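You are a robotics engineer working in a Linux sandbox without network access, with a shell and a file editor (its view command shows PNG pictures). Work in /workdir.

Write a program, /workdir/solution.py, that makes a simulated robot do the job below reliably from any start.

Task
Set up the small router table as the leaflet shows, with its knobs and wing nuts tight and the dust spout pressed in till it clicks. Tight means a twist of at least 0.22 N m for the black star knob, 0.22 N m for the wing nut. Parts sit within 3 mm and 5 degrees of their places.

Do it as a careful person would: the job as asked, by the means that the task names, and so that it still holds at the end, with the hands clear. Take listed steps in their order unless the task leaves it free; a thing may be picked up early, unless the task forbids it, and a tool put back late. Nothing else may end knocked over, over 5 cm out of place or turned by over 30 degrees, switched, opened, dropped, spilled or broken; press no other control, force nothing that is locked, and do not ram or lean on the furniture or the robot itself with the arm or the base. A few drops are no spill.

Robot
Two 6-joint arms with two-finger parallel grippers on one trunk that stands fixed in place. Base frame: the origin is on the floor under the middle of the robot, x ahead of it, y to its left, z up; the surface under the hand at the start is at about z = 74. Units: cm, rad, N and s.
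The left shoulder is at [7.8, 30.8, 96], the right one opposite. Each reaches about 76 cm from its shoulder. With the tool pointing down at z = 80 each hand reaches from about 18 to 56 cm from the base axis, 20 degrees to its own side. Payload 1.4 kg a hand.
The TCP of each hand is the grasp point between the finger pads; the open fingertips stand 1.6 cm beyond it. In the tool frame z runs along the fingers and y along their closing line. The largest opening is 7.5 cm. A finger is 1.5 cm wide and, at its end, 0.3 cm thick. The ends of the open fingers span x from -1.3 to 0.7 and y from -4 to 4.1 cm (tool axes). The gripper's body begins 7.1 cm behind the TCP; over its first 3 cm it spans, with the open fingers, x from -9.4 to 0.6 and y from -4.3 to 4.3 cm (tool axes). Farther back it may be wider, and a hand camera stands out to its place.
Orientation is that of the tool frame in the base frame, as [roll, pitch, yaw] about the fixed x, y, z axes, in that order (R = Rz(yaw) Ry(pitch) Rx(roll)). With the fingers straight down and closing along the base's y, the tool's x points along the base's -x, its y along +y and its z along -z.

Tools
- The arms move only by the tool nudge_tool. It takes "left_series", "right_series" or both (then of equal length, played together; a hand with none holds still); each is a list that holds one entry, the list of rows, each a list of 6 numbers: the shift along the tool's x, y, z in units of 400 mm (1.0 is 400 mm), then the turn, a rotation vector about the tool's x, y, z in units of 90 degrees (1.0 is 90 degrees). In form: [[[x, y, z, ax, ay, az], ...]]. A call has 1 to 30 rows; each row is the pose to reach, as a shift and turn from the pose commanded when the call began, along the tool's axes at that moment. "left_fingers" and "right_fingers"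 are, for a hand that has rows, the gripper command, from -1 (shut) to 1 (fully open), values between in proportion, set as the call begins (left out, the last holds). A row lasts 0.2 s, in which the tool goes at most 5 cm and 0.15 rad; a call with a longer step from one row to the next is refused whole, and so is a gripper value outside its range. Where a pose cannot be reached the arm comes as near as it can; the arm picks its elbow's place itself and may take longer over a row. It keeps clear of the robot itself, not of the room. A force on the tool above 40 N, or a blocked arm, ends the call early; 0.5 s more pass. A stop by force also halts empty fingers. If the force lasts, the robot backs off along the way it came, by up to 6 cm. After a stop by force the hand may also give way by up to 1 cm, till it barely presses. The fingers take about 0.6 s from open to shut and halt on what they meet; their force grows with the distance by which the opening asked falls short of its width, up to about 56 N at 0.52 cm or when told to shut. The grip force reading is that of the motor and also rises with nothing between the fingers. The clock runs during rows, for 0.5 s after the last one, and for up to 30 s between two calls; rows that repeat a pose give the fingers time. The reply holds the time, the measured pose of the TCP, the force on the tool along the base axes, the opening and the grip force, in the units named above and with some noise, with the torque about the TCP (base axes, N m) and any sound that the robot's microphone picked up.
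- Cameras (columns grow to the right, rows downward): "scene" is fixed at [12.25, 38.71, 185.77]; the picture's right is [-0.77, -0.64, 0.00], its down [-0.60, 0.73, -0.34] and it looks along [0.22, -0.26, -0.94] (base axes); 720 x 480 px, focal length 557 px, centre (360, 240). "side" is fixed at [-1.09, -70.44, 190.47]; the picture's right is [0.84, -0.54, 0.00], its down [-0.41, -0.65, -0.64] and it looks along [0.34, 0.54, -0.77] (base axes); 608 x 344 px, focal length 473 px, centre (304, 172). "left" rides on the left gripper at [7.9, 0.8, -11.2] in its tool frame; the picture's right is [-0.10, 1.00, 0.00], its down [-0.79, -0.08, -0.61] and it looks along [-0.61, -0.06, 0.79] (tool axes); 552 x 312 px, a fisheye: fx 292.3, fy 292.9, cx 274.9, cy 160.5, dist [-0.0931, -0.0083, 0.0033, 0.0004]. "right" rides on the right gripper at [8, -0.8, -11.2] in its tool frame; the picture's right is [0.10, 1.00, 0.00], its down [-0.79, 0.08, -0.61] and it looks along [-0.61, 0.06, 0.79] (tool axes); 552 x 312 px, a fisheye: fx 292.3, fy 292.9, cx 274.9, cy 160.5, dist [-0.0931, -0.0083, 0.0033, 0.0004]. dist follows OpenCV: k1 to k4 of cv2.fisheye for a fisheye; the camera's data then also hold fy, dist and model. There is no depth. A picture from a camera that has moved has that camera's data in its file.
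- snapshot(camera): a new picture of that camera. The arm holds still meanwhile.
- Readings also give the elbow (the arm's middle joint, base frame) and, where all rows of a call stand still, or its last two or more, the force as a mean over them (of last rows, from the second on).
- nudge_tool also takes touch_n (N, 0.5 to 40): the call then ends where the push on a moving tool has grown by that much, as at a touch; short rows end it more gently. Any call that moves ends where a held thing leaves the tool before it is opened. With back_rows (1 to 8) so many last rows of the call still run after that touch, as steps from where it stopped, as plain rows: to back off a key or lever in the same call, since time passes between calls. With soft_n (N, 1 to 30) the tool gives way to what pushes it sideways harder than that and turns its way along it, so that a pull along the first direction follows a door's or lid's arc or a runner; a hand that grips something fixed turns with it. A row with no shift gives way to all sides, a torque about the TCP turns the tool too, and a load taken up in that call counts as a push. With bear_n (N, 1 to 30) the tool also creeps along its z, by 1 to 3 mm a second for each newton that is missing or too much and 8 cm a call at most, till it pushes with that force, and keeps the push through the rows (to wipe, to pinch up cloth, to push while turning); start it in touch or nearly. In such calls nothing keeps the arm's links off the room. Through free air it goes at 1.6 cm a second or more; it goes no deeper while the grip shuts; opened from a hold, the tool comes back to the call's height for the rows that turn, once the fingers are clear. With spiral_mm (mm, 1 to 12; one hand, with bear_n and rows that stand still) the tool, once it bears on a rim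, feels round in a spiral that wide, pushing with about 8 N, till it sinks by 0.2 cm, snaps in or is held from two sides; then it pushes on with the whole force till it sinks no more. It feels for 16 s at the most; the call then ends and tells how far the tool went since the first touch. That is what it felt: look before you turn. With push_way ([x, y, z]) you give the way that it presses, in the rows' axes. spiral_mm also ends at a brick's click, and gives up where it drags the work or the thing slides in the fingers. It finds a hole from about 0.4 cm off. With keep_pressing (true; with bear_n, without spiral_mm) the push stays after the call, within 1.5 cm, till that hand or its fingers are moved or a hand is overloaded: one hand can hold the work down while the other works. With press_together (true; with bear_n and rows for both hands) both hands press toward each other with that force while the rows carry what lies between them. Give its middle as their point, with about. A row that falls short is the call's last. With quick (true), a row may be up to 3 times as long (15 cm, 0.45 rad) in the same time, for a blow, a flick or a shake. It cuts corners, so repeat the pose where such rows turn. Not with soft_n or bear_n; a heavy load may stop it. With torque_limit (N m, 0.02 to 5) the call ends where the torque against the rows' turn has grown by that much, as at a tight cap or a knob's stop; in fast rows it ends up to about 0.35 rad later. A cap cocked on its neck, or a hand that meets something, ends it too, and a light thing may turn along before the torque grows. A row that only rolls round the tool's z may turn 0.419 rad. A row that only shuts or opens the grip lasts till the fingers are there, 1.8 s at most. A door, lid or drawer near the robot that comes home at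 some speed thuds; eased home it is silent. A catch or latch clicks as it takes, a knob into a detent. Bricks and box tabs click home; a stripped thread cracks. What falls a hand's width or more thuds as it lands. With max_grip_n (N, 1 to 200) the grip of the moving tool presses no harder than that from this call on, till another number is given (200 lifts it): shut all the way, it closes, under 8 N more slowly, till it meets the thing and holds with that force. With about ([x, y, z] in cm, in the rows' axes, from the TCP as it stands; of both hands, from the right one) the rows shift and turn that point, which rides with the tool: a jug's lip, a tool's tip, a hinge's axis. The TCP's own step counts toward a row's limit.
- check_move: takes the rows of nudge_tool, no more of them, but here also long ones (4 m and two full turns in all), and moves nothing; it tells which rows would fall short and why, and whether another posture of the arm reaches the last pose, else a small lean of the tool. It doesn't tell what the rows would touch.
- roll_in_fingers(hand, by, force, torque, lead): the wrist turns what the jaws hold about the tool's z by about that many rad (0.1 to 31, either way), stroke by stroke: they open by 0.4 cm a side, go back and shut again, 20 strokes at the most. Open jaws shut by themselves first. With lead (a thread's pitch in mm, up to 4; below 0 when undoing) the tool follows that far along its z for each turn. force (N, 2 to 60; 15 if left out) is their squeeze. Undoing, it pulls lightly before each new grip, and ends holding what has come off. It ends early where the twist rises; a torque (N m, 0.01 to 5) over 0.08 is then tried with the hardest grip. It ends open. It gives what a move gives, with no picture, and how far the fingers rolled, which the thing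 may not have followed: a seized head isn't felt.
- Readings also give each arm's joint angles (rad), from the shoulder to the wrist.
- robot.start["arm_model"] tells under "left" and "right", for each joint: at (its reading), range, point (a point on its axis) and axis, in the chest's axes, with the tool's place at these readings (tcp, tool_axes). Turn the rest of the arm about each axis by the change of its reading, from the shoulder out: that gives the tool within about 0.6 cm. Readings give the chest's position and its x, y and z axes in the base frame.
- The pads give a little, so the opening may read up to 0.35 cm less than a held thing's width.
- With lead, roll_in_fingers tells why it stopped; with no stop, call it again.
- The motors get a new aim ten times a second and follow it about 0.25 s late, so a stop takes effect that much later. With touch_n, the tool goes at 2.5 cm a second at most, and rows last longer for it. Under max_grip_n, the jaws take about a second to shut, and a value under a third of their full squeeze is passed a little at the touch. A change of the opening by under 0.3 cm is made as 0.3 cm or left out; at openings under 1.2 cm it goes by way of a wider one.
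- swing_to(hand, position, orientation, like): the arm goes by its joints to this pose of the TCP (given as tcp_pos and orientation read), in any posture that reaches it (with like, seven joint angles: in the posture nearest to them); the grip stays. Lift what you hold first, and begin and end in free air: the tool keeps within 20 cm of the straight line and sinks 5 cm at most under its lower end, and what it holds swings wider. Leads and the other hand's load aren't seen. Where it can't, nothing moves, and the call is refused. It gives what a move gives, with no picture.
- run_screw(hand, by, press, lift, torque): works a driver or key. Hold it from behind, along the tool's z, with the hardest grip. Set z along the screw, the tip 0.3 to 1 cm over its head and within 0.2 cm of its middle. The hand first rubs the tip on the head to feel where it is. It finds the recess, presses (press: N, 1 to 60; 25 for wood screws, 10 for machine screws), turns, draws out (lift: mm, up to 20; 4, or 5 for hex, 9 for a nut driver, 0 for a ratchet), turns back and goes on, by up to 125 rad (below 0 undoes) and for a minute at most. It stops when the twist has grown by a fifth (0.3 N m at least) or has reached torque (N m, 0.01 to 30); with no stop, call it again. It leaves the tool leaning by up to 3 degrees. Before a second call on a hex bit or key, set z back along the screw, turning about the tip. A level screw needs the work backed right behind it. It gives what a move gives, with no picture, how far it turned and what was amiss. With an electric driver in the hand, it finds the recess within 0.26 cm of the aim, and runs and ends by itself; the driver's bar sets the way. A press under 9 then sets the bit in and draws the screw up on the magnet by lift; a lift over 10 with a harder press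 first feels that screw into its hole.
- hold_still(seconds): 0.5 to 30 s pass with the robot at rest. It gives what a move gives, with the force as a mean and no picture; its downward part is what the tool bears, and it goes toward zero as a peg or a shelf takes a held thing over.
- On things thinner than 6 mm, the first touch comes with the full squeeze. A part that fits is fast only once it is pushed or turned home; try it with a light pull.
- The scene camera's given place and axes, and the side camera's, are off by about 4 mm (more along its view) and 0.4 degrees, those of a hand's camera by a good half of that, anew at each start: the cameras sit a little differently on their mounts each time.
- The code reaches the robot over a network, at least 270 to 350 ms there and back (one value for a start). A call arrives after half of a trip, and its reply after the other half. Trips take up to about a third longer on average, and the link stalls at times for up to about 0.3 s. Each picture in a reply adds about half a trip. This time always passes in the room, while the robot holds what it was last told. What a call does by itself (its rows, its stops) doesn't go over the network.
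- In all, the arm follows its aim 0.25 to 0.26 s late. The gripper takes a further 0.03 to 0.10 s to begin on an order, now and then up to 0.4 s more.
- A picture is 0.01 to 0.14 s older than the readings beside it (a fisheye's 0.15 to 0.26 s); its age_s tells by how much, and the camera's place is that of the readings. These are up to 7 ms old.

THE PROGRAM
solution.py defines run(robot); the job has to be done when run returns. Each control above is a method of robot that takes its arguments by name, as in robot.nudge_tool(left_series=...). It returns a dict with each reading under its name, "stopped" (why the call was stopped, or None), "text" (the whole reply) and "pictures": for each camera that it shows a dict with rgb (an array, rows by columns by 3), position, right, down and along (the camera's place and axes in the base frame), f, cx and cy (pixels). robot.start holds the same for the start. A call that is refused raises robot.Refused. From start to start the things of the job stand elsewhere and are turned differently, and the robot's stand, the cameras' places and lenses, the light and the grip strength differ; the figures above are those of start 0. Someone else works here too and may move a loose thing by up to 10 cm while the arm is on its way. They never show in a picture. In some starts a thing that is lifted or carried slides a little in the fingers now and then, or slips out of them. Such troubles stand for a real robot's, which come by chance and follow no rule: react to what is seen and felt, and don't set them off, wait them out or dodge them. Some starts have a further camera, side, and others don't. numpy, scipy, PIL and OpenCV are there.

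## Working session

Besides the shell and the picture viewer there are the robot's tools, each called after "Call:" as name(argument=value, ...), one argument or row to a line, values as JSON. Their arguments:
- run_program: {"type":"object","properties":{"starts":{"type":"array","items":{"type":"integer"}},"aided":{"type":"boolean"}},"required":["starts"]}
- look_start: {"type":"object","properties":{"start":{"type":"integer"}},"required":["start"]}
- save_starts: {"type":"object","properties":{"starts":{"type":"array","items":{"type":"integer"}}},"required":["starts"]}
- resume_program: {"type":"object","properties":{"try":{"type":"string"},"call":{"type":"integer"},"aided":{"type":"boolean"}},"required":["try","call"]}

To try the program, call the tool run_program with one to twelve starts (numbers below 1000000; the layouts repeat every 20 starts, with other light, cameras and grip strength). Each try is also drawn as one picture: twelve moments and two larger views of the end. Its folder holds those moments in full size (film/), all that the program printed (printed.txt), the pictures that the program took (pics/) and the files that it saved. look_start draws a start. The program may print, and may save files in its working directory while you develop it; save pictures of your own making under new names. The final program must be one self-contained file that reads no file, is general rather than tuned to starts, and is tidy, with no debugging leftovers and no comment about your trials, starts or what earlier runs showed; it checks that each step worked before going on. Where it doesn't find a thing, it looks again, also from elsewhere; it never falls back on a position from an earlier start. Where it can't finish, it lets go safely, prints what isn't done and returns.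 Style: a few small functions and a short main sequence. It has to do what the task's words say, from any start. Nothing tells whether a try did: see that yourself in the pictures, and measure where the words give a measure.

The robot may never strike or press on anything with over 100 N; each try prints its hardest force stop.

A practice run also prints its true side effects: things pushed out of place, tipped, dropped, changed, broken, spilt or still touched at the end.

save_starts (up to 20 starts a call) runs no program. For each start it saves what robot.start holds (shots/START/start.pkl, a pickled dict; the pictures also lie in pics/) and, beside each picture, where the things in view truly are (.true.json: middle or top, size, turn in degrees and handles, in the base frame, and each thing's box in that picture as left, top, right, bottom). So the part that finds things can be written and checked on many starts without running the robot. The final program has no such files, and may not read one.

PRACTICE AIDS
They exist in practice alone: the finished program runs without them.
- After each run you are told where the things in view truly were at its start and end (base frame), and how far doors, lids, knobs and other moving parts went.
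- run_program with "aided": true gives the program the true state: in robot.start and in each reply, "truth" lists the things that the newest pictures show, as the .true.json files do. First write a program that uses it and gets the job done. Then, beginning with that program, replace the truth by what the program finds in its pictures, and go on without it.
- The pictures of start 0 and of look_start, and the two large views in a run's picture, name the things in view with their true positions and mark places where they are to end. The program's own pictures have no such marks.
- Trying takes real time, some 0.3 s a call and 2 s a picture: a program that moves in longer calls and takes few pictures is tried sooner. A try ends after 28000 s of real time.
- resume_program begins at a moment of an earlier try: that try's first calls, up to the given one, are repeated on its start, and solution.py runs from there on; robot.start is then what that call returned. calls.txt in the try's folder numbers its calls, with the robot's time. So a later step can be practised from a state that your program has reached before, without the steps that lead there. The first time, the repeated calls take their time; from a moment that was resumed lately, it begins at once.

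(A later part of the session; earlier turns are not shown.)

```bash
cd /workdir; cat src/j_hand.py src/k_job.py; cat dev_head.py build.py main.py
```

```text
# ---------------------------------------------------------------- moving things about

def approach(shop, arm, part, G, width):
    """Puts the open fingers round a part for grasp G, looking at it on the way."""
    travel(shop, arm, hands_at(part, part.T, G) @ shift(z=-4), width + LEAD)
    sight_part(shop, arm, part)
    arm.line(hands_at(part, part.T, G) @ shift(z=-2.2))
    sight_part(shop, arm, part)
    arm.line(hands_at(part, part.T, G), 1)


def back_off(arm, opening):
    arm.grip(opening)
    arm.line(arm.hand() @ shift(z=-4), 1.5)


def seize(shop, arm, part, G, width):
    approach(shop, arm, part, G, width)
    arm.grip(0)
    log('grip', part.name, arm.width, rd(arm))  #dev
    if abs(arm.width - width) > .55:
        back_off(arm, width + LEAD)
        raise Trouble(f'the fingers missed the {part.name}')
    aimed = between(np.eye(4), inv(arm.hand()) @ part.T @ G)
    part.origin = part.T
    part.gripped = part.T = shift(aimed[0], 0, aimed[2]) @ turn(Y, aimed[4]) @ inv(G)
    shop.things.remove(part)
    arm.held = part


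def pick(shop, arm, part, G, width):
    seize(shop, arm, part, G, width)
    arm.line(shift(z=2) @ arm.hand() @ shift(z=-1), 1.5)
    sight_held(arm, arm.look())


def release(shop, arm):
    part, opening = arm.held, arm.width + 1.3
    part.T, arm.held = arm.hand() @ part.T, None
    shop.things.append(part)
    back_off(arm, opening)


def put(shop, arm, T):
    """Sets the held part down on the bench."""
    part = arm.held
    travel(shop, arm, shift(z=2) @ T @ inv(part.T) @ shift(z=-1))
    with suppress(Trouble):
        sight_held(arm, arm.look())
    arm.line(shift(z=.6) @ T @ inv(part.T), 1.5)
    arm.press(shift(z=-.15) @ T @ inv(part.T))
    release(shop, arm)
    part.T = level(part.T, T)


def handhold(part, step):
    """A point on top of the part's bulk; on a long part, near the end that leads in this step."""
    bulk = max(part.body.corners, key=lambda corners: ConvexHull(corners).volume)
    columns = at(part.T, bulk.mean(0)) + np.arange(17)[:, None, None] * unit(step) + np.arange(5, -1, -.05)[:, None] * Z
    hits = part.gaps(columns) < 0
    column = max(hits.any(1).argmin() - 3, 0)
    return columns[column, hits[column].argmax()]


def best_drag(shop, arm, part):
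    """A step along the bench that makes the part easier to take, and the hand's pose for it, from its fingertips."""
    things, outline = shop.others(part), at(part.T, part.body.edges[::5, :3])
    steps = at(turn(Z, np.arange(16) * pi / 8), np.outer([1.5, 3, 5, 7], X))
    room = np.minimum(gaps_to(things, outline + steps[:, :, None]), inside(shop.bench, outline + steps[:, :, None])).min(2)
    steps = steps[np.minimum.accumulate(room, 1) > min(.5, gaps_to(things, outline).min())]
    costs = grasp_costs(arm, part, shift(*steps.T) @ part.T, things, grasps(part))[0].min((1, 2)).clip(0, 5)
    costs += .3 * (arm.distance(part.middle() + steps) - 46).clip(0) + .05 * norm(steps, axis=1)
    rolls, leans, sides = combinations(np.arange(-6, 7) * .3, np.arange(-1, 15) * .09, np.arange(-3, 4) * .25)
    tools = turn(Z, arm.bearing(part.middle()) + sides) @ turn(Y, -leans) @ DOWN @ turn(Z, rolls)
    tips = at(tools, [[-1.2, 0, 1.6], [.7, 0, 1.6]])
    tools = shift(*-tips[np.arange(len(tips)), tips[..., 2].argmin(1)].T) @ tools
    for step in steps[costs.argsort()[:20]]:
        q = arm.solve(shift(*(handhold(part, step) + np.array([0 * step, step, 2 * Z])).T)[:, None] @ tools)
        gap, bench = clearances(arm, q, gripper_balls(0), things)
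        cost = (strain(q) + np.where((gap < .2) | (bench < .1), np.inf, (1 - gap).clip(0))).sum(0) + leans ** 2 + sides ** 2 + .1 * rolls ** 2
        if np.isfinite(cost.min()):
            log('drag', part.name, arm.name, step, 'cost', cost.min().round(1), 'roll lean side', np.array([rolls, leans, sides])[:, cost.argmin()], q[0, cost.argmin()])  #dev
            return step, tools[cost.argmin()]
    raise Trouble(f'the {part.name} is out of reach')


def drag(shop, part):
    """Draws a part along the bench, with the fingertips pressed on it."""
    arm = shop.nearest(part.middle())
    step, tool = best_drag(shop, arm, part)
    travel(shop, arm, shift(*(handhold(part, step) + 2 * Z)) @ tool, .01)
    with suppress(Trouble):
        sight_part(shop, arm, part)
    start = shift(*handhold(part, step)) @ tool
    arm.line(shift(z=.8) @ start, 1)
    arm.press(start, -3 * Z)
    log('pressed', between(start, arm.hand()) * [10, 10, 10, 1e3, 1e3, 1e3], rd(arm))  #dev
    arm.press(shift(*step) @ start, -3 * Z, .8)
    arm.line(shift(*(step + 2 * Z)) @ start, 1)
    part.T = shift(*step) @ part.T


def carry(shop, part, goal, keep_off=()):
    """Takes the part toward the goal, and leaves it in the left hand once it is held fit to go there. Gives the goal as
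    the part is turned. Without a goal, the part goes to a free spot."""
    for _ in range(12):
        leg = first_leg(shop, part, goal, keep_off)
        if leg is None:
            free(shop, part, goal)
        else:
            arm, G, width, target, last = leg
            pick(shop, arm, part, G, width)
            if last:
                return target
            put(shop, arm, target)
        name, part = part.name, examine(shop, part)
        if part is None:
            raise Trouble(f'the {name} is lost from sight')
        if leg and goal is None:
            return None
    raise Trouble(f'the {part.name} did not get where it should')


def free(shop, part, goal):
    """For a part with no way to its goal: moves a neighbour that is in the way, or else drags the part."""
    near = sorted(set(shop.loose()) - {part}, key=lambda thing: part.gaps(thing.middle(), 20))[:3 * (goal is not None)]
    for count, neighbour in enumerate(near, 1):
        leg = first_leg(shop, part, goal, ignored=near[:count])
        if leg:
            return stow(shop, neighbour, [Thing(part.name, shift(x, y) @ T) for T in (part.T, leg[3]) for x, y in ring(4, n=6)])
    drag(shop, part)


def stow(shop, part, keep_off):
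    part = examine(shop, part)
    if part:
        carry(shop, part, None, keep_off)


def hauled(T, studs, steps):
    """The poses that the table goes through as these studs are drawn by these steps; it trails behind."""
    poses = [T @ shift(*0 * studs.T)]
    for _ in range(6):
        arms = (poses[-1][:, :3, :3] @ studs[..., None])[..., 0] * [1, 1, 0]
        angles, pivots = np.cross(arms, steps / 6)[:, 2] / (16 ** 2 + (arms ** 2).sum(1)), poses[-1][:, :3, 3] + arms
        poses.append(shift(*(pivots + steps / 6).T) @ turn(Z, angles) @ shift(*-pivots.T) @ poses[-1])
    return np.stack(poses, 1)


def best_haul(shop):
    """How to draw the table so that the next places come within the left arm's reach: the stud, its step, the table's
    poses and the parts in the way. None if there is no need, or no way."""
    arm, table, names = shop.arms[0], shop.table, [name for name, _ in shop.steps]
    reach = np.array([dict(fence=56, guard=56, block=56).get(name, 49) for name in names])
    fence_first = 'fence' in names and all(first_leg(shop, fence, table.T @ FENCE) for fence in shop.named('fence'))
    places, soon = [place[:3, 3] for _, place in shop.steps], 1 if fence_first else 4
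    if 'riser' not in names or (arm.distance(at(table.T, places)) < reach)[:soon].all():
        return None
    studs = STUDS[[True, True, names.count('washer') > 1, 'washer' in names]]
    k, ways, lengths = combinations(np.arange(len(studs)), np.arange(36) * pi / 18, np.arange(0, 19, 2))
    studs, steps = studs[k], lengths[:, None] * turn(Z, ways)[:, :3, 0]
    poses = hauled(table.T, studs, steps)
    rim, beyond = at(poses, table.body.edges[:216:4, :3] - 7.6 * Z), (arm.distance(at(poses[:, -1], places)) - reach + 2).clip(0)
    cost = lengths / 4 + 3 * beyond[:, :soon].sum(1) + .5 * beyond.sum(1) + (arm.distance(at(table.T, studs)) - 52).clip(0)
    cost += (1 - inside(shop.bench, rim[:, -1]).min(1)).clip(0) ** 3 / 4 + 20 * poses[:, -1, 0, 0] ** 2
    blocking = {}
    for thing in shop.others(table):
        gaps = thing.gaps(rim).min(2)
        blocking[thing] = gaps.min(1) < np.minimum(2, gaps[:, 0] - .1)
        cost += blocking[thing] * (5 if thing in shop.loose() and thing.name != 'fence' else 999)
    best = cost.argmin()
    log('haul', studs[best], steps[best], 'cost', cost[best].round(1), 'far', beyond[best].round(), 'yaw', np.degrees(between(table.T, poses[best, -1])[5]).round(), 'edge', inside(shop.bench, rim[best, -1]).min().round(1), [t.name for t in blocking if blocking[t][best]])  #dev
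    if lengths[best]:
        return studs[best], steps[best], poses[best], [thing for thing in shop.loose() if blocking[thing][best]]


def haul(shop, stud, step):
    """Draws the table by a stud."""
    arm, handle = shop.arms[0], Thing('stud', shift(*at(shop.table.T, stud)))
    choice = grasps(handle)
    costs = grasp_costs(arm, handle, handle.T[None], shop.others(shop.table) + [bare(shop.table, stud)], choice)[1, 0]
    ends = shift(*step) @ handle.T @ handle.kind.spins[:, None] @ choice[0]
    costs += strain(arm.solve(ends))
    if np.isinf(costs.min()):
        raise Trouble('the table cannot be taken hold of')
    spin, g = np.unravel_index(costs.argmin(), costs.shape)
    G = handle.kind.spins[spin] @ choice[0][g]
    travel(shop, arm, hands_at(handle, handle.T, G) @ shift(z=-4), 2.8)
    if sight_table(shop, arm, arm.look(), .3) is None:
        raise Trouble('the table is not where it was')
    start = hands_at(handle, shift(*at(shop.table.T, stud)), G)
    arm.line(start, 1)
    arm.grip(0)
    log('stud', arm.width)  #dev
    arm.press(shift(*step) @ start, 7 * unit(step), 1)
    log('hauled', between(shift(*step) @ start, arm.hand()) * [10, 10, 10, 1e3, 1e3, 1e3], rd(arm))  #dev
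    arm.relax()
    shop.table.T = hauled(shop.table.T, stud[None], between(start, arm.hand())[None, :3] * [1, 1, 0])[0, -1]
    back_off(arm, 2.8)


def bare(table, stud):
    """The table without this stud."""
    rest = Thing('table', table.T)
    rest.body = Body(1)
    for corners in table.body.corners:
        if norm(corners.mean(0)[:2] - stud[:2]) > .1:
            rest.body.solid(corners)
    return rest


def bring_table(shop):
    """Draws the table nearer if need be, after clearing its way."""
    for _ in range(6):
        plan = best_haul(shop)
        if plan is None:
            return
        stud, step, poses, blocking = plan
        if blocking:
            stow(shop, blocking[0], [Thing('table', T @ shift(x, y)) for T in poses[2::2] for x, y in ring(2, n=4)])
            continue
        haul(shop, stud, step)
        if not look_at_table(shop, shop.arms[0], 1):
            raise Trouble('the table is not where it should be')


# ---------------------------------------------------------------- fitting the parts

PECKS = np.vstack([np.zeros((3, 2)), ring(.07, n=4), ring(.13, n=8), ring(.2, n=10)]) * [1.3, .9]  # along the hand's x and y


def hover(shop, arm, place, height):
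    """Brings the held part so high above its place. Gives the pose of that place, as the hand's camera has it."""
    for _ in range(2):
        view = arm.look()
        table = sight_table(shop, arm, view)
        sight_held(arm, view)
        if table is None:
            raise Trouble('the table is not where it was')
        arm.line(shift(z=height) @ table @ place @ inv(arm.held.T), 1)
    return table @ place


def height_over(arm, seat):
    return (arm.hand() @ arm.held.T)[2, 3] - seat[2, 3]


def touched(arm, rise):
    """Corrects the held part's distance from the camera, as a touch shows it to be so much higher."""
    part, hand = arm.held, arm.hand()
    ray = part.body.middle(hand @ part.T) - arm.camera()[:3, 3]
    part.T, part.gripped = (inv(hand) @ slid(hand @ T, ray, .8 * np.clip(rise, -.3, .3)) for T in (part.T, part.gripped))


def start_on(shop, arm, place):
    """Sets the held part on its studs, its thread or its holes, feeling about if need be. Gives the seat that it found."""
    part, top = arm.held, arm.held.kind.travel
    travel(shop, arm, shift(z=top + 1.3) @ shop.table.T @ place @ inv(part.T))
    for n, aside in enumerate(PECKS):
        if n % 5 == 0:
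            arm.line(shift(z=top + .6) @ shop.table.T @ place @ inv(part.T), 1)
            middle = hover(shop, arm, place, top + .5)
        seat = shift(*arm.hand()[:2, :2] @ aside) @ middle
        arm.line(shift(z=top + .2) @ seat @ inv(part.T), 1)
        arm.press(shift(z=top - .6) @ seat @ inv(part.T), speed=.3)
        log('peck', part.name, n, between(seat, arm.hand() @ part.T) * [10, 10, 10, 1e3, 1e3, 1e3], rd(arm), tru(shop, part.name, place, True), (arm.friction * 1e3).round().ravel())  #dev
        if part.name not in THREADS and height_over(arm, seat) < top - .35:
            return seat
        touched(arm, top - height_over(arm, seat))
        if part.name in THREADS and thread_takes(arm, seat):
            return seat
    raise Trouble(f'the {part.name} does not go in')


def twist(arm, seat, G, start, end):
    """Turns the hand clockwise about a thread's axis; start and end are (angle, height)."""
    angles, heights = np.linspace(start, end, int(abs(end[0] - start[0]) / .12) + 2)[1:].T
    arm.follow(arm.solve(seat @ shift(z=heights) @ turn(Z, -angles) @ G))


def thread_takes(arm, seat):
    """Gives the held part a short turn and a light pull. Tells whether it holds."""
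    height = arm.held.kind.travel - .4
    twist(arm, seat, inv(arm.held.T), (0, height), (min(.8, 1.9 - arm.q[5]), height))
    arm.relax()
    return arm.holds()


def screw_down(arm, seat):
    """Turns the held part clockwise, half a turn at a time, till it is tight."""
    part, width = arm.held, arm.width
    G, lead = inv(part.T), THREADS[part.name] / (2 * pi)
    seat = seat @ turn(Z, between(seat, arm.hand() @ part.T)[5])
    angle, height, tight = 0, part.kind.travel - lead * part.turned, False
    arm.press(seat @ shift(z=height) @ G)
    while not tight:
        if height < -.25 or abs(arm.width - width) > .5:
            raise Trouble(f'the {part.name} does not get tight')
        if arm.q[5] > 1.4:
            arm.relax()
            arm.grip(width + 1.6)
            twist(arm, seat, G, (angle, height), (angle - pi, height))
            arm.grip(0)
            angle -= pi
        step = min(1.6 - arm.q[5], max(height / lead - 6, .3))
        part.turned += step
        twist(arm, seat, G, (angle, height), (angle + step, height - lead * step))
        angle, height = angle + step, height - lead * step
        tight = arm.reply[arm.name + '_moment'][2] > .36
        log('screw', round(angle, 2), round(height * 10, 2), between(seat @ shift(z=height) @ turn(Z, -angle), arm.hand() @ part.T) * [10, 10, 10, 1e3, 1e3, 1e3], rd(arm))  #dev
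    arm.relax()


def press_home(arm, seat):
    """Presses the held part down, harder and harder, till it sits."""
    for force in (0, 4, 8):
        arm.press(shift(z=-.05) @ seat @ inv(arm.held.T), -force * Z)
        log('press', force, between(seat, arm.hand() @ arm.held.T) * [10, 10, 10, 1e3, 1e3, 1e3], rd(arm))  #dev
        if height_over(arm, seat) < .15:
            return arm.relax()
    raise Trouble(f'the {arm.held.name} does not go home')


def snap_in(arm, seat):
    """Presses the held spout down till it clicks. Before each series of pushes the fingers let it straighten."""
    arm.press(seat @ inv(arm.held.T), -3 * Z)
    for _ in range(4):
        arm.relax()
        arm.grip(arm.width + 1)
        arm.grip(0)
        hand = arm.hand()
        for force in (10, 18, 22, 26, 30):
            if not arm.held.clicked:
                arm.press(hand, -force * Z)
                log('press', force, between(hand, arm.hand()) * [10, 10, 10, 1e3, 1e3, 1e3], rd(arm), arm.reply.get('heard'))  #dev
        arm.press(hand)
        if arm.held.clicked:
            return
    raise Trouble('the spout does not click')


def sits(shop, arm, part, place):
    """Tells whether the hand's camera shows the part in its place."""
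    view, part.T = arm.look(), shop.table.T @ place
    table = sight_table(shop, arm, view)
    if table is None:
        return False
    seen, share, _ = locate(view, part.body, table @ place, within(.2, .2, .15, .02, .02, .1), ASTRAY, shop.cover(part))
    log('check', part.name, round(share, 2), between(table @ place, seen) * [10, 10, 10, 57, 57, 57], tru(shop, part.name, place))  #dev
    shot('check', view, part, seen)  #dev
    return share > .3 and norm(between(table @ place, seen)[:3]) < .35


def check(shop, arm, part, place):
    """Sees whether the part sits in its place, if need be from elsewhere."""
    for _ in range(3):
        if sits(shop, arm, part, place):
            return
        arm.spurned.append(arm.q)
        travel(shop, arm, viewpoint(shop, arm, at(part.T, part.body.edges[::7, :3]), 18), 7.5)
    raise Trouble(f'the {part.name} does not sit in its place')


def take_over(shop, arm, part, place):
    """Grips a part that was left on its way home. Gives its seat."""
    choice = grasps(part)
    costs = grasp_costs(arm, part, part.T[None], shop.others(part), choice, .1)[0, 0]
    spin, g = np.unravel_index(costs.argmin(), costs.shape)
    seize(shop, arm, part, part.kind.spins[spin] @ choice[0][g], choice[1][g])
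    seat = level(arm.hand() @ part.T, shop.table.T @ place)
    return shift(*(shop.table.T @ place)[:3, 3] - seat[:3, 3]) @ seat


def fit(shop):
    """Does the next step, and makes the part one with the table."""
    (name, place), arm = shop.steps[0], shop.arms[0]
    begun = [part for part in shop.named(name) if part.fast]
    if not begun:
        bring_table(shop)
        place = inv(shop.table.T) @ carry(shop, seek(shop, name), shop.table.T @ place)
        freeze(shop, ('held', place))  #dev
    seat = take_over(shop, arm, begun[0], place) if begun else start_on(shop, arm, place)
    part = arm.held
    dict(knob=screw_down, nut=screw_down, spout=snap_in).get(name, press_home)(arm, seat)
    release(shop, arm)
    if name in THREADS:
        place = place @ turn(Z, between(shop.table.T @ place, part.T)[5])
    elif not part.clicked:
        check(shop, arm, part, place)
    log('DONE', name, tru(shop, name, place, True))  #dev
    shop.things.remove(part)
    shop.table.body = shop.table.body.joined(part.body, place, name == 'fence')


def set_aside(shop, arm):
    """Puts the held part down where there is room; one that does not come off the table stays there."""
    part = arm.held
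    part.fast = arm.holds()
    if part.fast:
        return release(shop, arm)
    part.turned = 0
    arm.line(shift(z=3) @ arm.hand(), 1)
    poses = np.array([part.origin, *stages(shop, part, shop.things)])
    costs = grasp_costs(arm, part, poses, shop.things, (inv(part.T)[None], np.array([arm.width]), np.zeros(1)))[1, ..., 0]
    stage, spin = np.unravel_index(costs.argmin(), costs.shape)
    put(shop, arm, poses[stage] @ part.kind.spins[spin])


def let_go(shop, arm):
    """Empties the hand and draws it back."""
    arm.settle()
    with suppress(Trouble):
        if arm.held and arm.width > .6:
            set_aside(shop, arm)
    arm.held = None
    with suppress(Trouble):
        if gaps_to(shop.things, arm.hand()[:3, 3]) < 3 or arm.hand()[2, 3] < BENCH + 6:
            back_off(arm, arm.width + 1.5)
    arm.settle()


def persist(shop, step):
    """Does a step; after any trouble it lets go, looks over the bench and tries again."""
    for arm in shop.arms:
        arm.spurned = []
    for attempt in range(6):
        try:
            if attempt:
                survey(shop)
            return step(shop)
        except Exception as error:
            log('TROUBLE', error if isinstance(error, Trouble) else traceback.format_exc())  #dev
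            reason = str(error)
        for arm in shop.arms:
            arm.spurned.append(arm.q)
            let_go(shop, arm)
    raise Trouble(reason)


def get_ready(shop):
    for arm in shop.arms:
        arm.settle()
    survey(shop)
    for arm in shop.arms:
        calibrate(shop, arm)
    take_stock(shop, dict(STEPS))
    leftmost = max(at(thing.T, thing.body.edges[:, :3])[:, 1].max() for thing in shop.loose() + [shop.table])
    shop.things.append(Thing('stores', shift(0, leftmost + 5, BENCH)))


def run(robot):
    shop = Shop(robot)
    try:
        persist(shop, get_ready)
        while shop.steps:
            freeze(shop, len(STEPS) - len(shop.steps))  #dev
            persist(shop, fit)
            shop.steps.pop(0)
    except Trouble as trouble:
        log('GAVE UP', trouble)  #dev
        print(f'Stopped, as {trouble}. Not done:', ', '.join(name for name, _ in shop.steps))
    for arm in shop.arms:
        with suppress(Trouble):
            park(shop, arm)
import pickle,traceback,base64,zlib,time
np.set_printoptions(precision=2,suppress=True,linewidth=200)
class Halt(BaseException): pass
class DEV: limit=3600; troubles=6; t0=time.time(); out=open('log.txt','w'); calls=0; pics=0; t=0; truth={}; rec=[]; shots=[]; states={}; view=None
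def log(*a):
    print(f'[{DEV.calls} {DEV.t:.0f}]',*a,file=DEV.out,flush=True)
    DEV.troubles-={'TROUBLE':1,'sweep':.04}.get(a[0],0)
    if a[0] in('TROUBLE','sweep') and DEV.troubles<=0: raise Halt('troubles')
def record(a):
    r=a.reply; DEV.rec.append(dict(call=DEV.calls,h=a.name,q=a.q,aim=a.aim,f=r[a.name+'_wrist_force'],m=r[a.name+'_moment'],w=a.width,t=r['time_s']))
    extra={k:v for k,v in r.items() if k not in('text','truth','pictures','time_s','stops so far') and not k.startswith(('left_','right_','chest')) and 'allow a turn' not in k and v}
    if extra: log('EXTRA',extra)
HEIGHT=dict(fence=4.8,riser=1.2,featherboard=1.2,washer=.8,knob=2.6,block=3.6,spout=5.2,guard=3.6,nut=2.2)
def things(tr):
    T={}
    for t in (tr['things'] if isinstance(tr,dict) else tr): T.setdefault(t['name'].split()[-1],[]).append(t)
    return T
def true_pose(kind,t):
    if kind=='table': return shift(*t['centre'][:2],TOP)@turn(Z,np.radians(t['yaw']))
    if kind=='leaflet': return shift(*t['centre'][:2],BENCH)@turn(Z,np.radians(t['yaw']))
    return shift(*t['centre'])@turn(Z,np.radians(t['yaw']))@turn(X if kind in('guard','nut') else Y,np.radians(t['tilt']))@shift(z=-HEIGHT[kind]/2)
def off(name,T):
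    if name not in DEV.truth or name not in HEIGHT: return None
    c=at(T,[0,0,HEIGHT[name]/2]); t=min(DEV.truth[name],key=lambda t:norm(c-t['centre']))
    return f"{(c-t['centre'])*10} tilt {np.degrees(np.arccos(T[2,2].clip(-1,1))):.1f}/{t['tilt']} yaw {np.degrees(np.arctan2(T[1,0],T[0,0])):.1f}/{t['yaw']}"
def shot(tag,view,thing,T):
    DEV.shots.append(dict(tag=tag,call=DEV.calls,name=thing.name,T=T,cam=view.T,free=np.packbits(view.free),truth=DEV.truth,body=thing.body.__dict__ if thing.name=='table' else None))
class Proxy:
    Refused=Exception
    def __init__(s,r): s.r=r; s.start=r.start; s.Refused=r.Refused; DEV.truth=things(r.start.get('truth',[]))
    def __getattr__(s,k):
        def f(**kw):
            if DEV.t>DEV.limit: raise Halt('time')
            DEV.calls+=1; r=getattr(s.r,k)(**kw); DEV.t=r.get('time_s',DEV.t)
            if k=='snapshot': DEV.truth=things(r.get('truth',[]))
            return r
        return f
def freeze(shop,extra=None):
    ar=[{k:v for k,v in a.__dict__.items() if k not in('robot','reply','held','field')}|dict(fld={k:v for k,v in a.field.__dict__.items() if k!='rgb'}) for a in shop.arms]
    th=lambda t:None if t is None else {k:(v.__dict__ if k=='body' else v) for k,v in t.__dict__.items() if k!='kind' and (k!='body' or t.name=='table')}
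    DEV.states[DEV.calls]=pickle.dumps(dict(arms=ar,held=[th(a.held) for a in shop.arms],things=[th(t) for t in shop.things],rest={k:v for k,v in shop.__dict__.items() if k not in('robot','arms','things','table')},extra=extra)); log('STATE',extra if isinstance(extra,(int,str)) else extra and extra[0])
def thaw(robot,blob):
    S=pickle.loads(blob); shop=Shop.__new__(Shop); shop.robot=robot; shop.__dict__.update(S['rest'])
    def th(d):
        if d is None: return None
        t=Thing(d['name'],d['T']); t.__dict__.update({k:v for k,v in d.items() if k!='body'})
        if 'body' in d: t.body=Body(1); t.body.__dict__.update(d['body'])
        return t
    shop.things=[th(d) for d in S['things']]; shop.table=[t for t in shop.things if t.name=='table'][0]; shop.arms=[]
    for d,h in zip(S['arms'],S['held']):
        a=Arm.__new__(Arm); a.__dict__.update(d); a.robot=robot; a.held=th(h); a.field=View.__new__(View); a.field.__dict__.update(d['fld']); shop.arms.append(a)
    return shop,S['extra']
def run(robot):
    t0=time.time()
    try: work(Proxy(robot))
    except Halt as e: log('HALT',e)
    except Exception: log(traceback.format_exc())
    finally: log('END real',round(time.time()-t0),'cpu',round(time.process_time())); pickle.dump(dict(rec=DEV.rec,shots=DEV.shots,states=DEV.states),open('log.pkl','wb'))
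def rd(a): return f"F {a.reply[a.name+'_wrist_force']} M {a.reply[a.name+'_moment']} w {a.width} lag {((a.aim-a.q)*1e3).round()}"
def tru(shop,name,place,look=False):
    """true offset of the part from its place, table frame, mm"""
    if not DEV.truth: return ''
    if look: shop.robot.snapshot(camera='left')
    if 'table' not in DEV.truth or name not in DEV.truth: return 'unseen'
    T=true_pose('table',DEV.truth['table'][0]); T=min(T@turn(Z,[0,pi]),key=lambda T:norm(between(T,shop.table.T)[3:]))
    c=at(T@place,[0,0,HEIGHT[name]/2]); t=min(DEV.truth[name],key=lambda t:norm(c-t['centre']))
    return f"TRUE {(t['centre']-c)*10} tilt {t['tilt']} yaw {(t['yaw']-np.degrees(np.arctan2((T@place)[1,0],(T@place)[0,0]))+180)%360-180:.1f}"
def resume(robot):
    shop,extra=thaw(robot,BLOB)
    for a in shop.arms: a.reply=robot.start
    return shop,extra
"""build.py main.py [run_dir call]  -> dev solution.py"""
import sys,glob,pickle,base64,zlib,json
src=''.join(open(f).read() for f in sorted(glob.glob('src/*.py')))
out=src.replace('def run(robot)','def final_run(robot)')+'\n'+open('dev_head.py').read()
blob=None;call=0
if len(sys.argv)>2:
    call=int(sys.argv[3]); blob=base64.b64encode(zlib.compress(pickle.load(open(f'runs/{sys.argv[2]}/log.pkl','rb'))['states'][call]))
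out+=f'\nBLOB={blob!r}\nBLOB=BLOB and zlib.decompress(base64.b64decode(BLOB)); DEV.calls={call}\n'
out+=open(sys.argv[1]).read()
open('solution.py','w').write(out); compile(out,'solution.py','exec')
def work(robot):
    if BLOB is None: return final_run(robot)
    shop,extra=resume(robot)
    try:
        while shop.steps:
            freeze(shop, len(STEPS) - len(shop.steps))
            persist(shop, fit)
            shop.steps.pop(0)
    except Trouble as trouble: log('GAVE UP',trouble)
    for arm in shop.arms: park(shop,arm)
```

```bash
cd /workdir; cat lg.sh sv.py t36.py; ./lg.sh 028_start5 55 90 220
```

```text
#!/bin/bash
# lg.sh run from to [width] [exclude]
awk -F'[][ ]' -v a=$2 -v b=$3 '$2>=a && $2<=b' runs/$1/log.txt | grep -v "${5:-EXTRA\|route\|learn}" | cut -c1-${4:-190}
exec(open('lib.py').read())
run=sys.argv[1]; D,files=load_run(run); ims=[]; import os
for call in map(int,sys.argv[2:]):
    S=[s for s in D['shots'] if s['call']==call]
    v=View(picture(files[call])); items=[]
    for s in S:
        v.T=s['cam']; v.free=np.unpackbits(s['free'])[:v.free.size].reshape(v.free.shape)>0
        b=SHAPES[s['name']]
        if s.get('body'): b=Body(1); b.__dict__.update(s['body'])
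        if s['T'] is not None: items.append((b,s['T'],inv(s['cam'])@s['T']))
    items=[(b,v.T@rel) for b,T,rel in items]
    im=overlay(v,items if not os.environ.get('RAW') else [],float(os.environ.get('S',1.5)),gamma=float(os.environ.get('G',.8))); cv2.putText(im,str(call),(5,20),0,.7,(0,255,255),2); ims.append(im)
grid(ims,int(os.environ.get('N',2)),'view/sv.png')
"""overlay of the gripper model + part: t36.py run call.."""
exec(open('lib.py').read())
run=sys.argv[1]; D,files=load_run(run); ims=[]
for call in map(int,sys.argv[2:]):
    v=hand_view(D,files,call); a=v.arm; hand=v.T@inv(moved(a.mount,a.error[12:])); s=3
    print(call,a.name,'mount err',a.error[12:15]*10,a.error[15:]*1e3,'w',a.width)
    im=cv2.resize((255*(v.rgb[:,:,::-1]/255)**.6).astype('u1'),None,fx=s,fy=s,interpolation=cv2.INTER_CUBIC)
    for side in(-1,1):
        P=np.array([(x,side*(a.width/2+y),1.6) for x,y in((-1.2,0),(.75,0),(.75,.3),(-1.2,.3))])
        cv2.polylines(im,[((v.pixel(at(hand,P))+.5)*s).astype('i4')],True,(0,255,255),1)
    for sh in D['shots']:
        if sh['call']==call and sh['T'] is not None and sh['name']!='table':
            for u in v.pixel(at(sh['T'],v.edges(SHAPES[sh['name']],sh['T'],[])[:,:3])): cv2.circle(im,tuple(((u+.5)*s).astype(int).tolist()),1,(255,0,255),-1)
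    ims.append(im[150:650,500:1150])
grid(ims,2,'view/sv.png')
[55 204]    follow left 2 miss [-0.   -0.52  0.63  1.35 -0.75 -0.59]
[56 204] table left share 0.88 sd [0.29 0.19 0.37 2.33 8.43 4.85]
[56 204] held fence share 0.9 moved [ 0.01 -0.01 -0.03 -0.   -0.01  0.  ] truth [2.44 1.4  0.09] tilt 0.2/0 yaw -92.0/-92.0 w 5.99
[57 206]    follow left 2 miss [-1.95  0.4  -4.5   1.85  9.87 -3.64]
[58 208]    follow left 2 miss [ 0.85 -0.52 -1.22 -3.2  -2.26 -0.68]
[59 210]    follow left 5 miss [-0.49 -1.38 -3.3  -1.48 -0.43 -4.08]
[60 210] peck fence 0 [-0.48 -1.48 17.7  -1.48 -0.43 -4.08] F [3.7, -1.7, -3.6] M [0.0, 0.02, -0.03] w 5.99 lag [  2. -53.  -5.  -6. -15.  -1.] TRUE [ 0.51 -0.08 18.  ] tilt 0 yaw 0.0 [ 8. 18. 17. 23. 20. 17.  8. 22. 25.
[61 213]    follow left 7 miss [ 0.18 -0.2   0.96 -1.8  -4.18  3.43]
[61 213] press 0 [ 0.32 -0.21  0.52 -1.8  -4.18  3.43] F [0.7, -1.0, -0.3] M [0.06, 0.13, -0.07] w 5.99 lag [  7.  20.   3. -16. -14. -11.]
[62 214]    follow left 1 miss [ 0.11 -0.58 -0.98  0.52 -2.92 -1.78]
[64 218]    follow left 5 miss [-0.24  0.71 -0.01 -2.7   4.51  2.28]
[65 218] table left share 0.84 sd [0.26 0.24 0.38 2.78 6.43 3.15]
[65 218] check fence 0.9 [ 0.3   0.3   0.16 -0.05 -0.13 -0.11] TRUE [ 0.51  0.92 -0.  ] tilt 0 yaw 0.0
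[66 218] DONE fence TRUE [ 0.51  0.92 -0.  ] tilt 0 yaw 0.0
[66 218] STATE 1
[66 218] haul [-3.5  -7.68  1.4 ] [-3.42  9.4   0.  ] cost 11.0 far [0. 0. 0. 0. 0. 0. 0. 0. 0. 0. 0.] yaw -9.0 edge -1.2 ['nut']
[66 218] examine nut [30.31  8.51 74.62]
[67 225]    follow left 18 miss [ 0.22 -0.11 -0.43 -4.28 -4.32  6.06]
[68 225]    noted nut [30.32  8.49 74.63] 0.64 [0.8  0.71] [-0.67  3.92 -0.74] tilt 90.0/90 yaw 87.5/87.0
[68 225] plan nut [30.32  8.49] 318 cost 2.4 left first 0.9 to [40.92 45.5 ] 0.0 lean 13.0 13.0
[69 233]    follow left 14 miss [-2.02  0.69 -0.59  5.19  0.36  0.17]
[70 233] part nut share 0.62 moved [ 1.18 -0.27  0.2   0.05  0.06 -0.79] truth [ 0.49  3.5  -0.55] tilt 90.0/90 yaw 86.7/87.0
[71 235]    follow left 2 miss [-0.95 -0.98  0.44 -3.67 -3.79 -1.64]
[72 235] part nut share 0.6 moved [0.33 0.12 0.04 0.06 0.06 1.17] truth [ 0.85  3.85 -0.55] tilt 90.1/90 yaw 87.8/87.0
[73 238]    follow left 5 miss [-1.32 -0.11  4.23  0.5  -0.83  2.6 ]
[74 240] grip nut 0.0 F [-7.5, 2.3, 7.5] M [-0.24, -0.7, 0.01] w 0.0 lag [ 12.  36. -17. -36. -12.  -5.]
[76 244]    follow left 5 miss [ 1.97 -0.56 -0.15 -4.26 -4.87  0.83]
[76 244] TROUBLE the fingers missed the nut
[82 258]    follow left 38 miss [ -0.93   0.03  -2.46 -10.21   2.7   -3.65]
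[83 258] table seen scene 0.85 [-0.14  0.18  0.32 -0.   -0.   -0.  ]
[83 258]    noted featherboard [51.26 61.24 74.6 ] 0.8 [0.86 0.91] [6.57 3.44 0.02] tilt 0.3/0 yaw 76.1/76.0
[83 258]    noted guard [ 48.66 -24.13  75.31] 0.73 [0.85 0.81] [-3.45 -1.3   0.07] tilt 21.1/21 yaw 161.0/162.0
[83 258]    noted rack [ 57.84 -13.56  74.62] 0.73 [0.91 0.71] None
[83 258]    noted washer [ 42.96 -11.27  74.39] 0.72 [0.8  0.85] [-2.45  0.26 -0.06] tilt 0.1/0 yaw 10.0/144.0
[83 258]    noted riser [40.71 67.38 74.61] 0.72 [0.87 0.75] [7.1  5.75 0.06] tilt 0.2/0 yaw 120.2/121.0
[83 258]    noted washer [ 36.34 -20.98  74.39] 0.71 [0.79 0.85] [-3.58  1.17 -0.11] tilt 0.1/0 yaw 0.0/-146.0
[83 258]    noted knob [ 60.76 -27.58  75.17] 0.61 [0.7  0.82] [-2.39 -2.84 -0.02] tilt 0.1/0 yaw 40.3/-76.0
[83 258]    noted spout [67.16 59.92 75.92] 0.6 [0.76 0.69] [7.62 1.25 0.15] tilt 94.5/94 yaw 99.4/-80.0
[83 258]    noted knob [37.45 -7.82 75.17] 0.59 [0.73 0.73] [-1.54  0.77  0.  ] tilt 0.1/0 yaw 50.7/1.0
[83 258]    noted nut [ 72.07 -12.1   74.62] 0.51 [0.61 0.77] [-0.37 -5.86 -0.76] tilt 90.0/90 yaw -138.7/-131.0
[83 258]    noted block [ 63.83 -16.89  75.39] 0.51 [0.59 0.79] [-1.7  -1.86 -0.07] tilt 90.2/90 yaw -83.8/-139.0
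[84 258] table seen side 0.93 [-0.05  0.08  0.02 -0.   -0.   -0.  ]
[84 258]    noted rack [ 57.51 -12.85  74.61] 0.89 [0.91 0.96] None
[84 258] haul [-3.5  -7.68  1.4 ] [-3.42  9.4   0.  ] cost 11.0 far [0. 0. 0. 0. 0. 0. 0. 0. 0. 0. 0.] yaw -9.0 edge -1.2 ['nut']
[84 258] examine nut [30.47  8.49 74.64]
[86 300]    follow left 35 miss [-0.97  0.26 -1.51  2.16  5.12 -1.32]
[87 300] haul [-3.5  -7.68  1.4 ] [-3.42  9.4   0.  ] cost 6.0 far [0. 0. 0. 0. 0. 0. 0. 0. 0. 0. 0.] yaw -9.0 edge -1.2 []
[88 308]    follow left 20 miss [ 0.3  -0.2  -1.38  0.11  1.68  2.37]
[89 308] table left share 0.82 sd [0.18 0.53 0.48 3.32 3.51 2.92]
[90 311]    follow left 7 miss [ 0.73  0.4  -1.65  2.64  0.32  2.85]
```

```bash
cd /workdir; cat lib.py; python3 t36.py 028_start5 70 72; ls runs/028_start5 runs/028_start5/film; sed -n 70,78p runs/028_start5/calls.txt | cut -c1-400
```

```text
import pickle,json,glob,sys
for _f in sorted(glob.glob('/workdir/src/*.py')): exec(compile(open(_f).read(),_f,'exec'))
from plot import panel,grid
np.set_printoptions(precision=2,suppress=True,linewidth=170)
def things(tr):
    T={}
    for t in (tr['things'] if isinstance(tr,dict) else tr): T.setdefault(t['name'].split()[-1],[]).append(t)
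    return T
def overlay(v,items,s=2,crop=None,gamma=1):
    im=cv2.resize((255*(v.rgb[:,:,::-1]/255)**gamma).astype('u1'),None,fx=s,fy=s,interpolation=cv2.INTER_CUBIC)
    m=cv2.resize(v.free.astype("u1"),None,fx=s,fy=s,interpolation=cv2.INTER_NEAREST)
    if crop is None: cv2.drawContours(im,cv2.findContours(m,cv2.RETR_LIST,cv2.CHAIN_APPROX_NONE)[0],-1,(0,200,255),1)
    for i,(b,T) in enumerate(items):
        E=v.edges(b,T,[x for k,x in enumerate(items) if k!=i])
        for u in v.pixel(at(T,E[:,:3])): cv2.circle(im,(int((u[0]+.5)*s*8),int((u[1]+.5)*s*8)),5,[(255,0,255),(255,255,0),(255,0,0),(0,0,255)][i%4],-1,cv2.LINE_AA,3)
    if crop is not None:
        c,r=crop; u=v.pixel(np.array(c,float)); im=cv2.getRectSubPix(im,(int(2*r*s),int(2*r*s)),(float(u[0]*s),float(u[1]*s)))
    return im
HEIGHT=dict(fence=4.8,riser=1.2,featherboard=1.2,washer=.8,knob=2.6,block=3.6,spout=5.2,guard=3.6,nut=2.2)
def true_pose(kind,t):
    if kind=='table': return shift(*t['centre'][:2],TOP)@turn(Z,np.radians(t['yaw']))
    return shift(*t['centre'])@turn(Z,np.radians(t['yaw']))@turn(X if kind in('guard','nut') else Y,np.radians(t['tilt']))@shift(z=-HEIGHT[kind]/2)
def log(*a): print(*a)
def record(a): pass
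def all_truth(st):
    T={}
    for f in glob.glob(f'/workdir/shots/{st}/pics/*.true.json'):
        for t in json.load(open(f))['things']: T[(t['name'],tuple(t['centre']))]=t
    return things(list(T.values()))
def load_run(run):
    """calibrated views of a dev run: {call: view}"""
    D=pickle.load(open(f'runs/{run}/log.pkl','rb'))
    snaps=[int(l.split()[0]) for l in open(f'runs/{run}/calls.txt') if 'snapshot' in l]
    files=sorted((f for f in glob.glob(f'runs/{run}/pics/*.png') if not f.split('/')[-1].startswith('000')),key=lambda f:int(f.split('/')[-1].split('_')[0]))
    return D,dict(zip(snaps[-len(files):],files))
def picture(f):
    return dict(json.load(open(f[:-4]+'.json')),rgb=cv2.imread(f)[:,:,::-1])
def hand_view(D,files,call):
    f=files[call]; h=f.split('_')[-1][:-4]; v=View(picture(f))
    S=pickle.loads(D['states'][max([k for k in D['states'] if k<=call] or [min(D['states'])])])
    a=Arm.__new__(Arm); a.__dict__.update(S['arms'][h=='right'])
    r=[r for r in D['rec'] if r['h']==h and r['call']<call][-1]; a.q,a.aim,a.width=r['q'],r['aim'],r['w']
    v.T,v.free[-70:,150:-130]=a.camera(),False; v.blank(gripper(a.width),a.hand(),3)
    for s in D['shots']:
        if s['call']==call and s.get('cam') is not None: v.T=s['cam']
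    v.arm=a
    return v
70 left mount err [ 2.17  2.89 -3.27] [-1.89 -1.5  -0.14] w 5.39
72 left mount err [ 2.17  2.89 -3.27] [-1.89 -1.5  -0.14] w 5.39
runs/028_start5:
calls.txt
film
film.png
log.pkl
log.txt
pics
printed.txt
solution.py

runs/028_start5/film:
00_0s.png
01_72s.png
02_119s.png
03_183s.png
04_258s.png
05_419s.png
06_579s.png
07_889s.png
08_1041s.png
09_1206s.png
10_1387s.png
11_1501s.png
70 233.2 s snapshot
71 235.1 s nudge_tool
72 235.5 s snapshot
73 238.0 s nudge_tool
74 239.7 s nudge_tool
75 241.4 s nudge_tool
76 243.6 s nudge_tool
77 244.7 s swing_to
78 245.8 s swing_to
```

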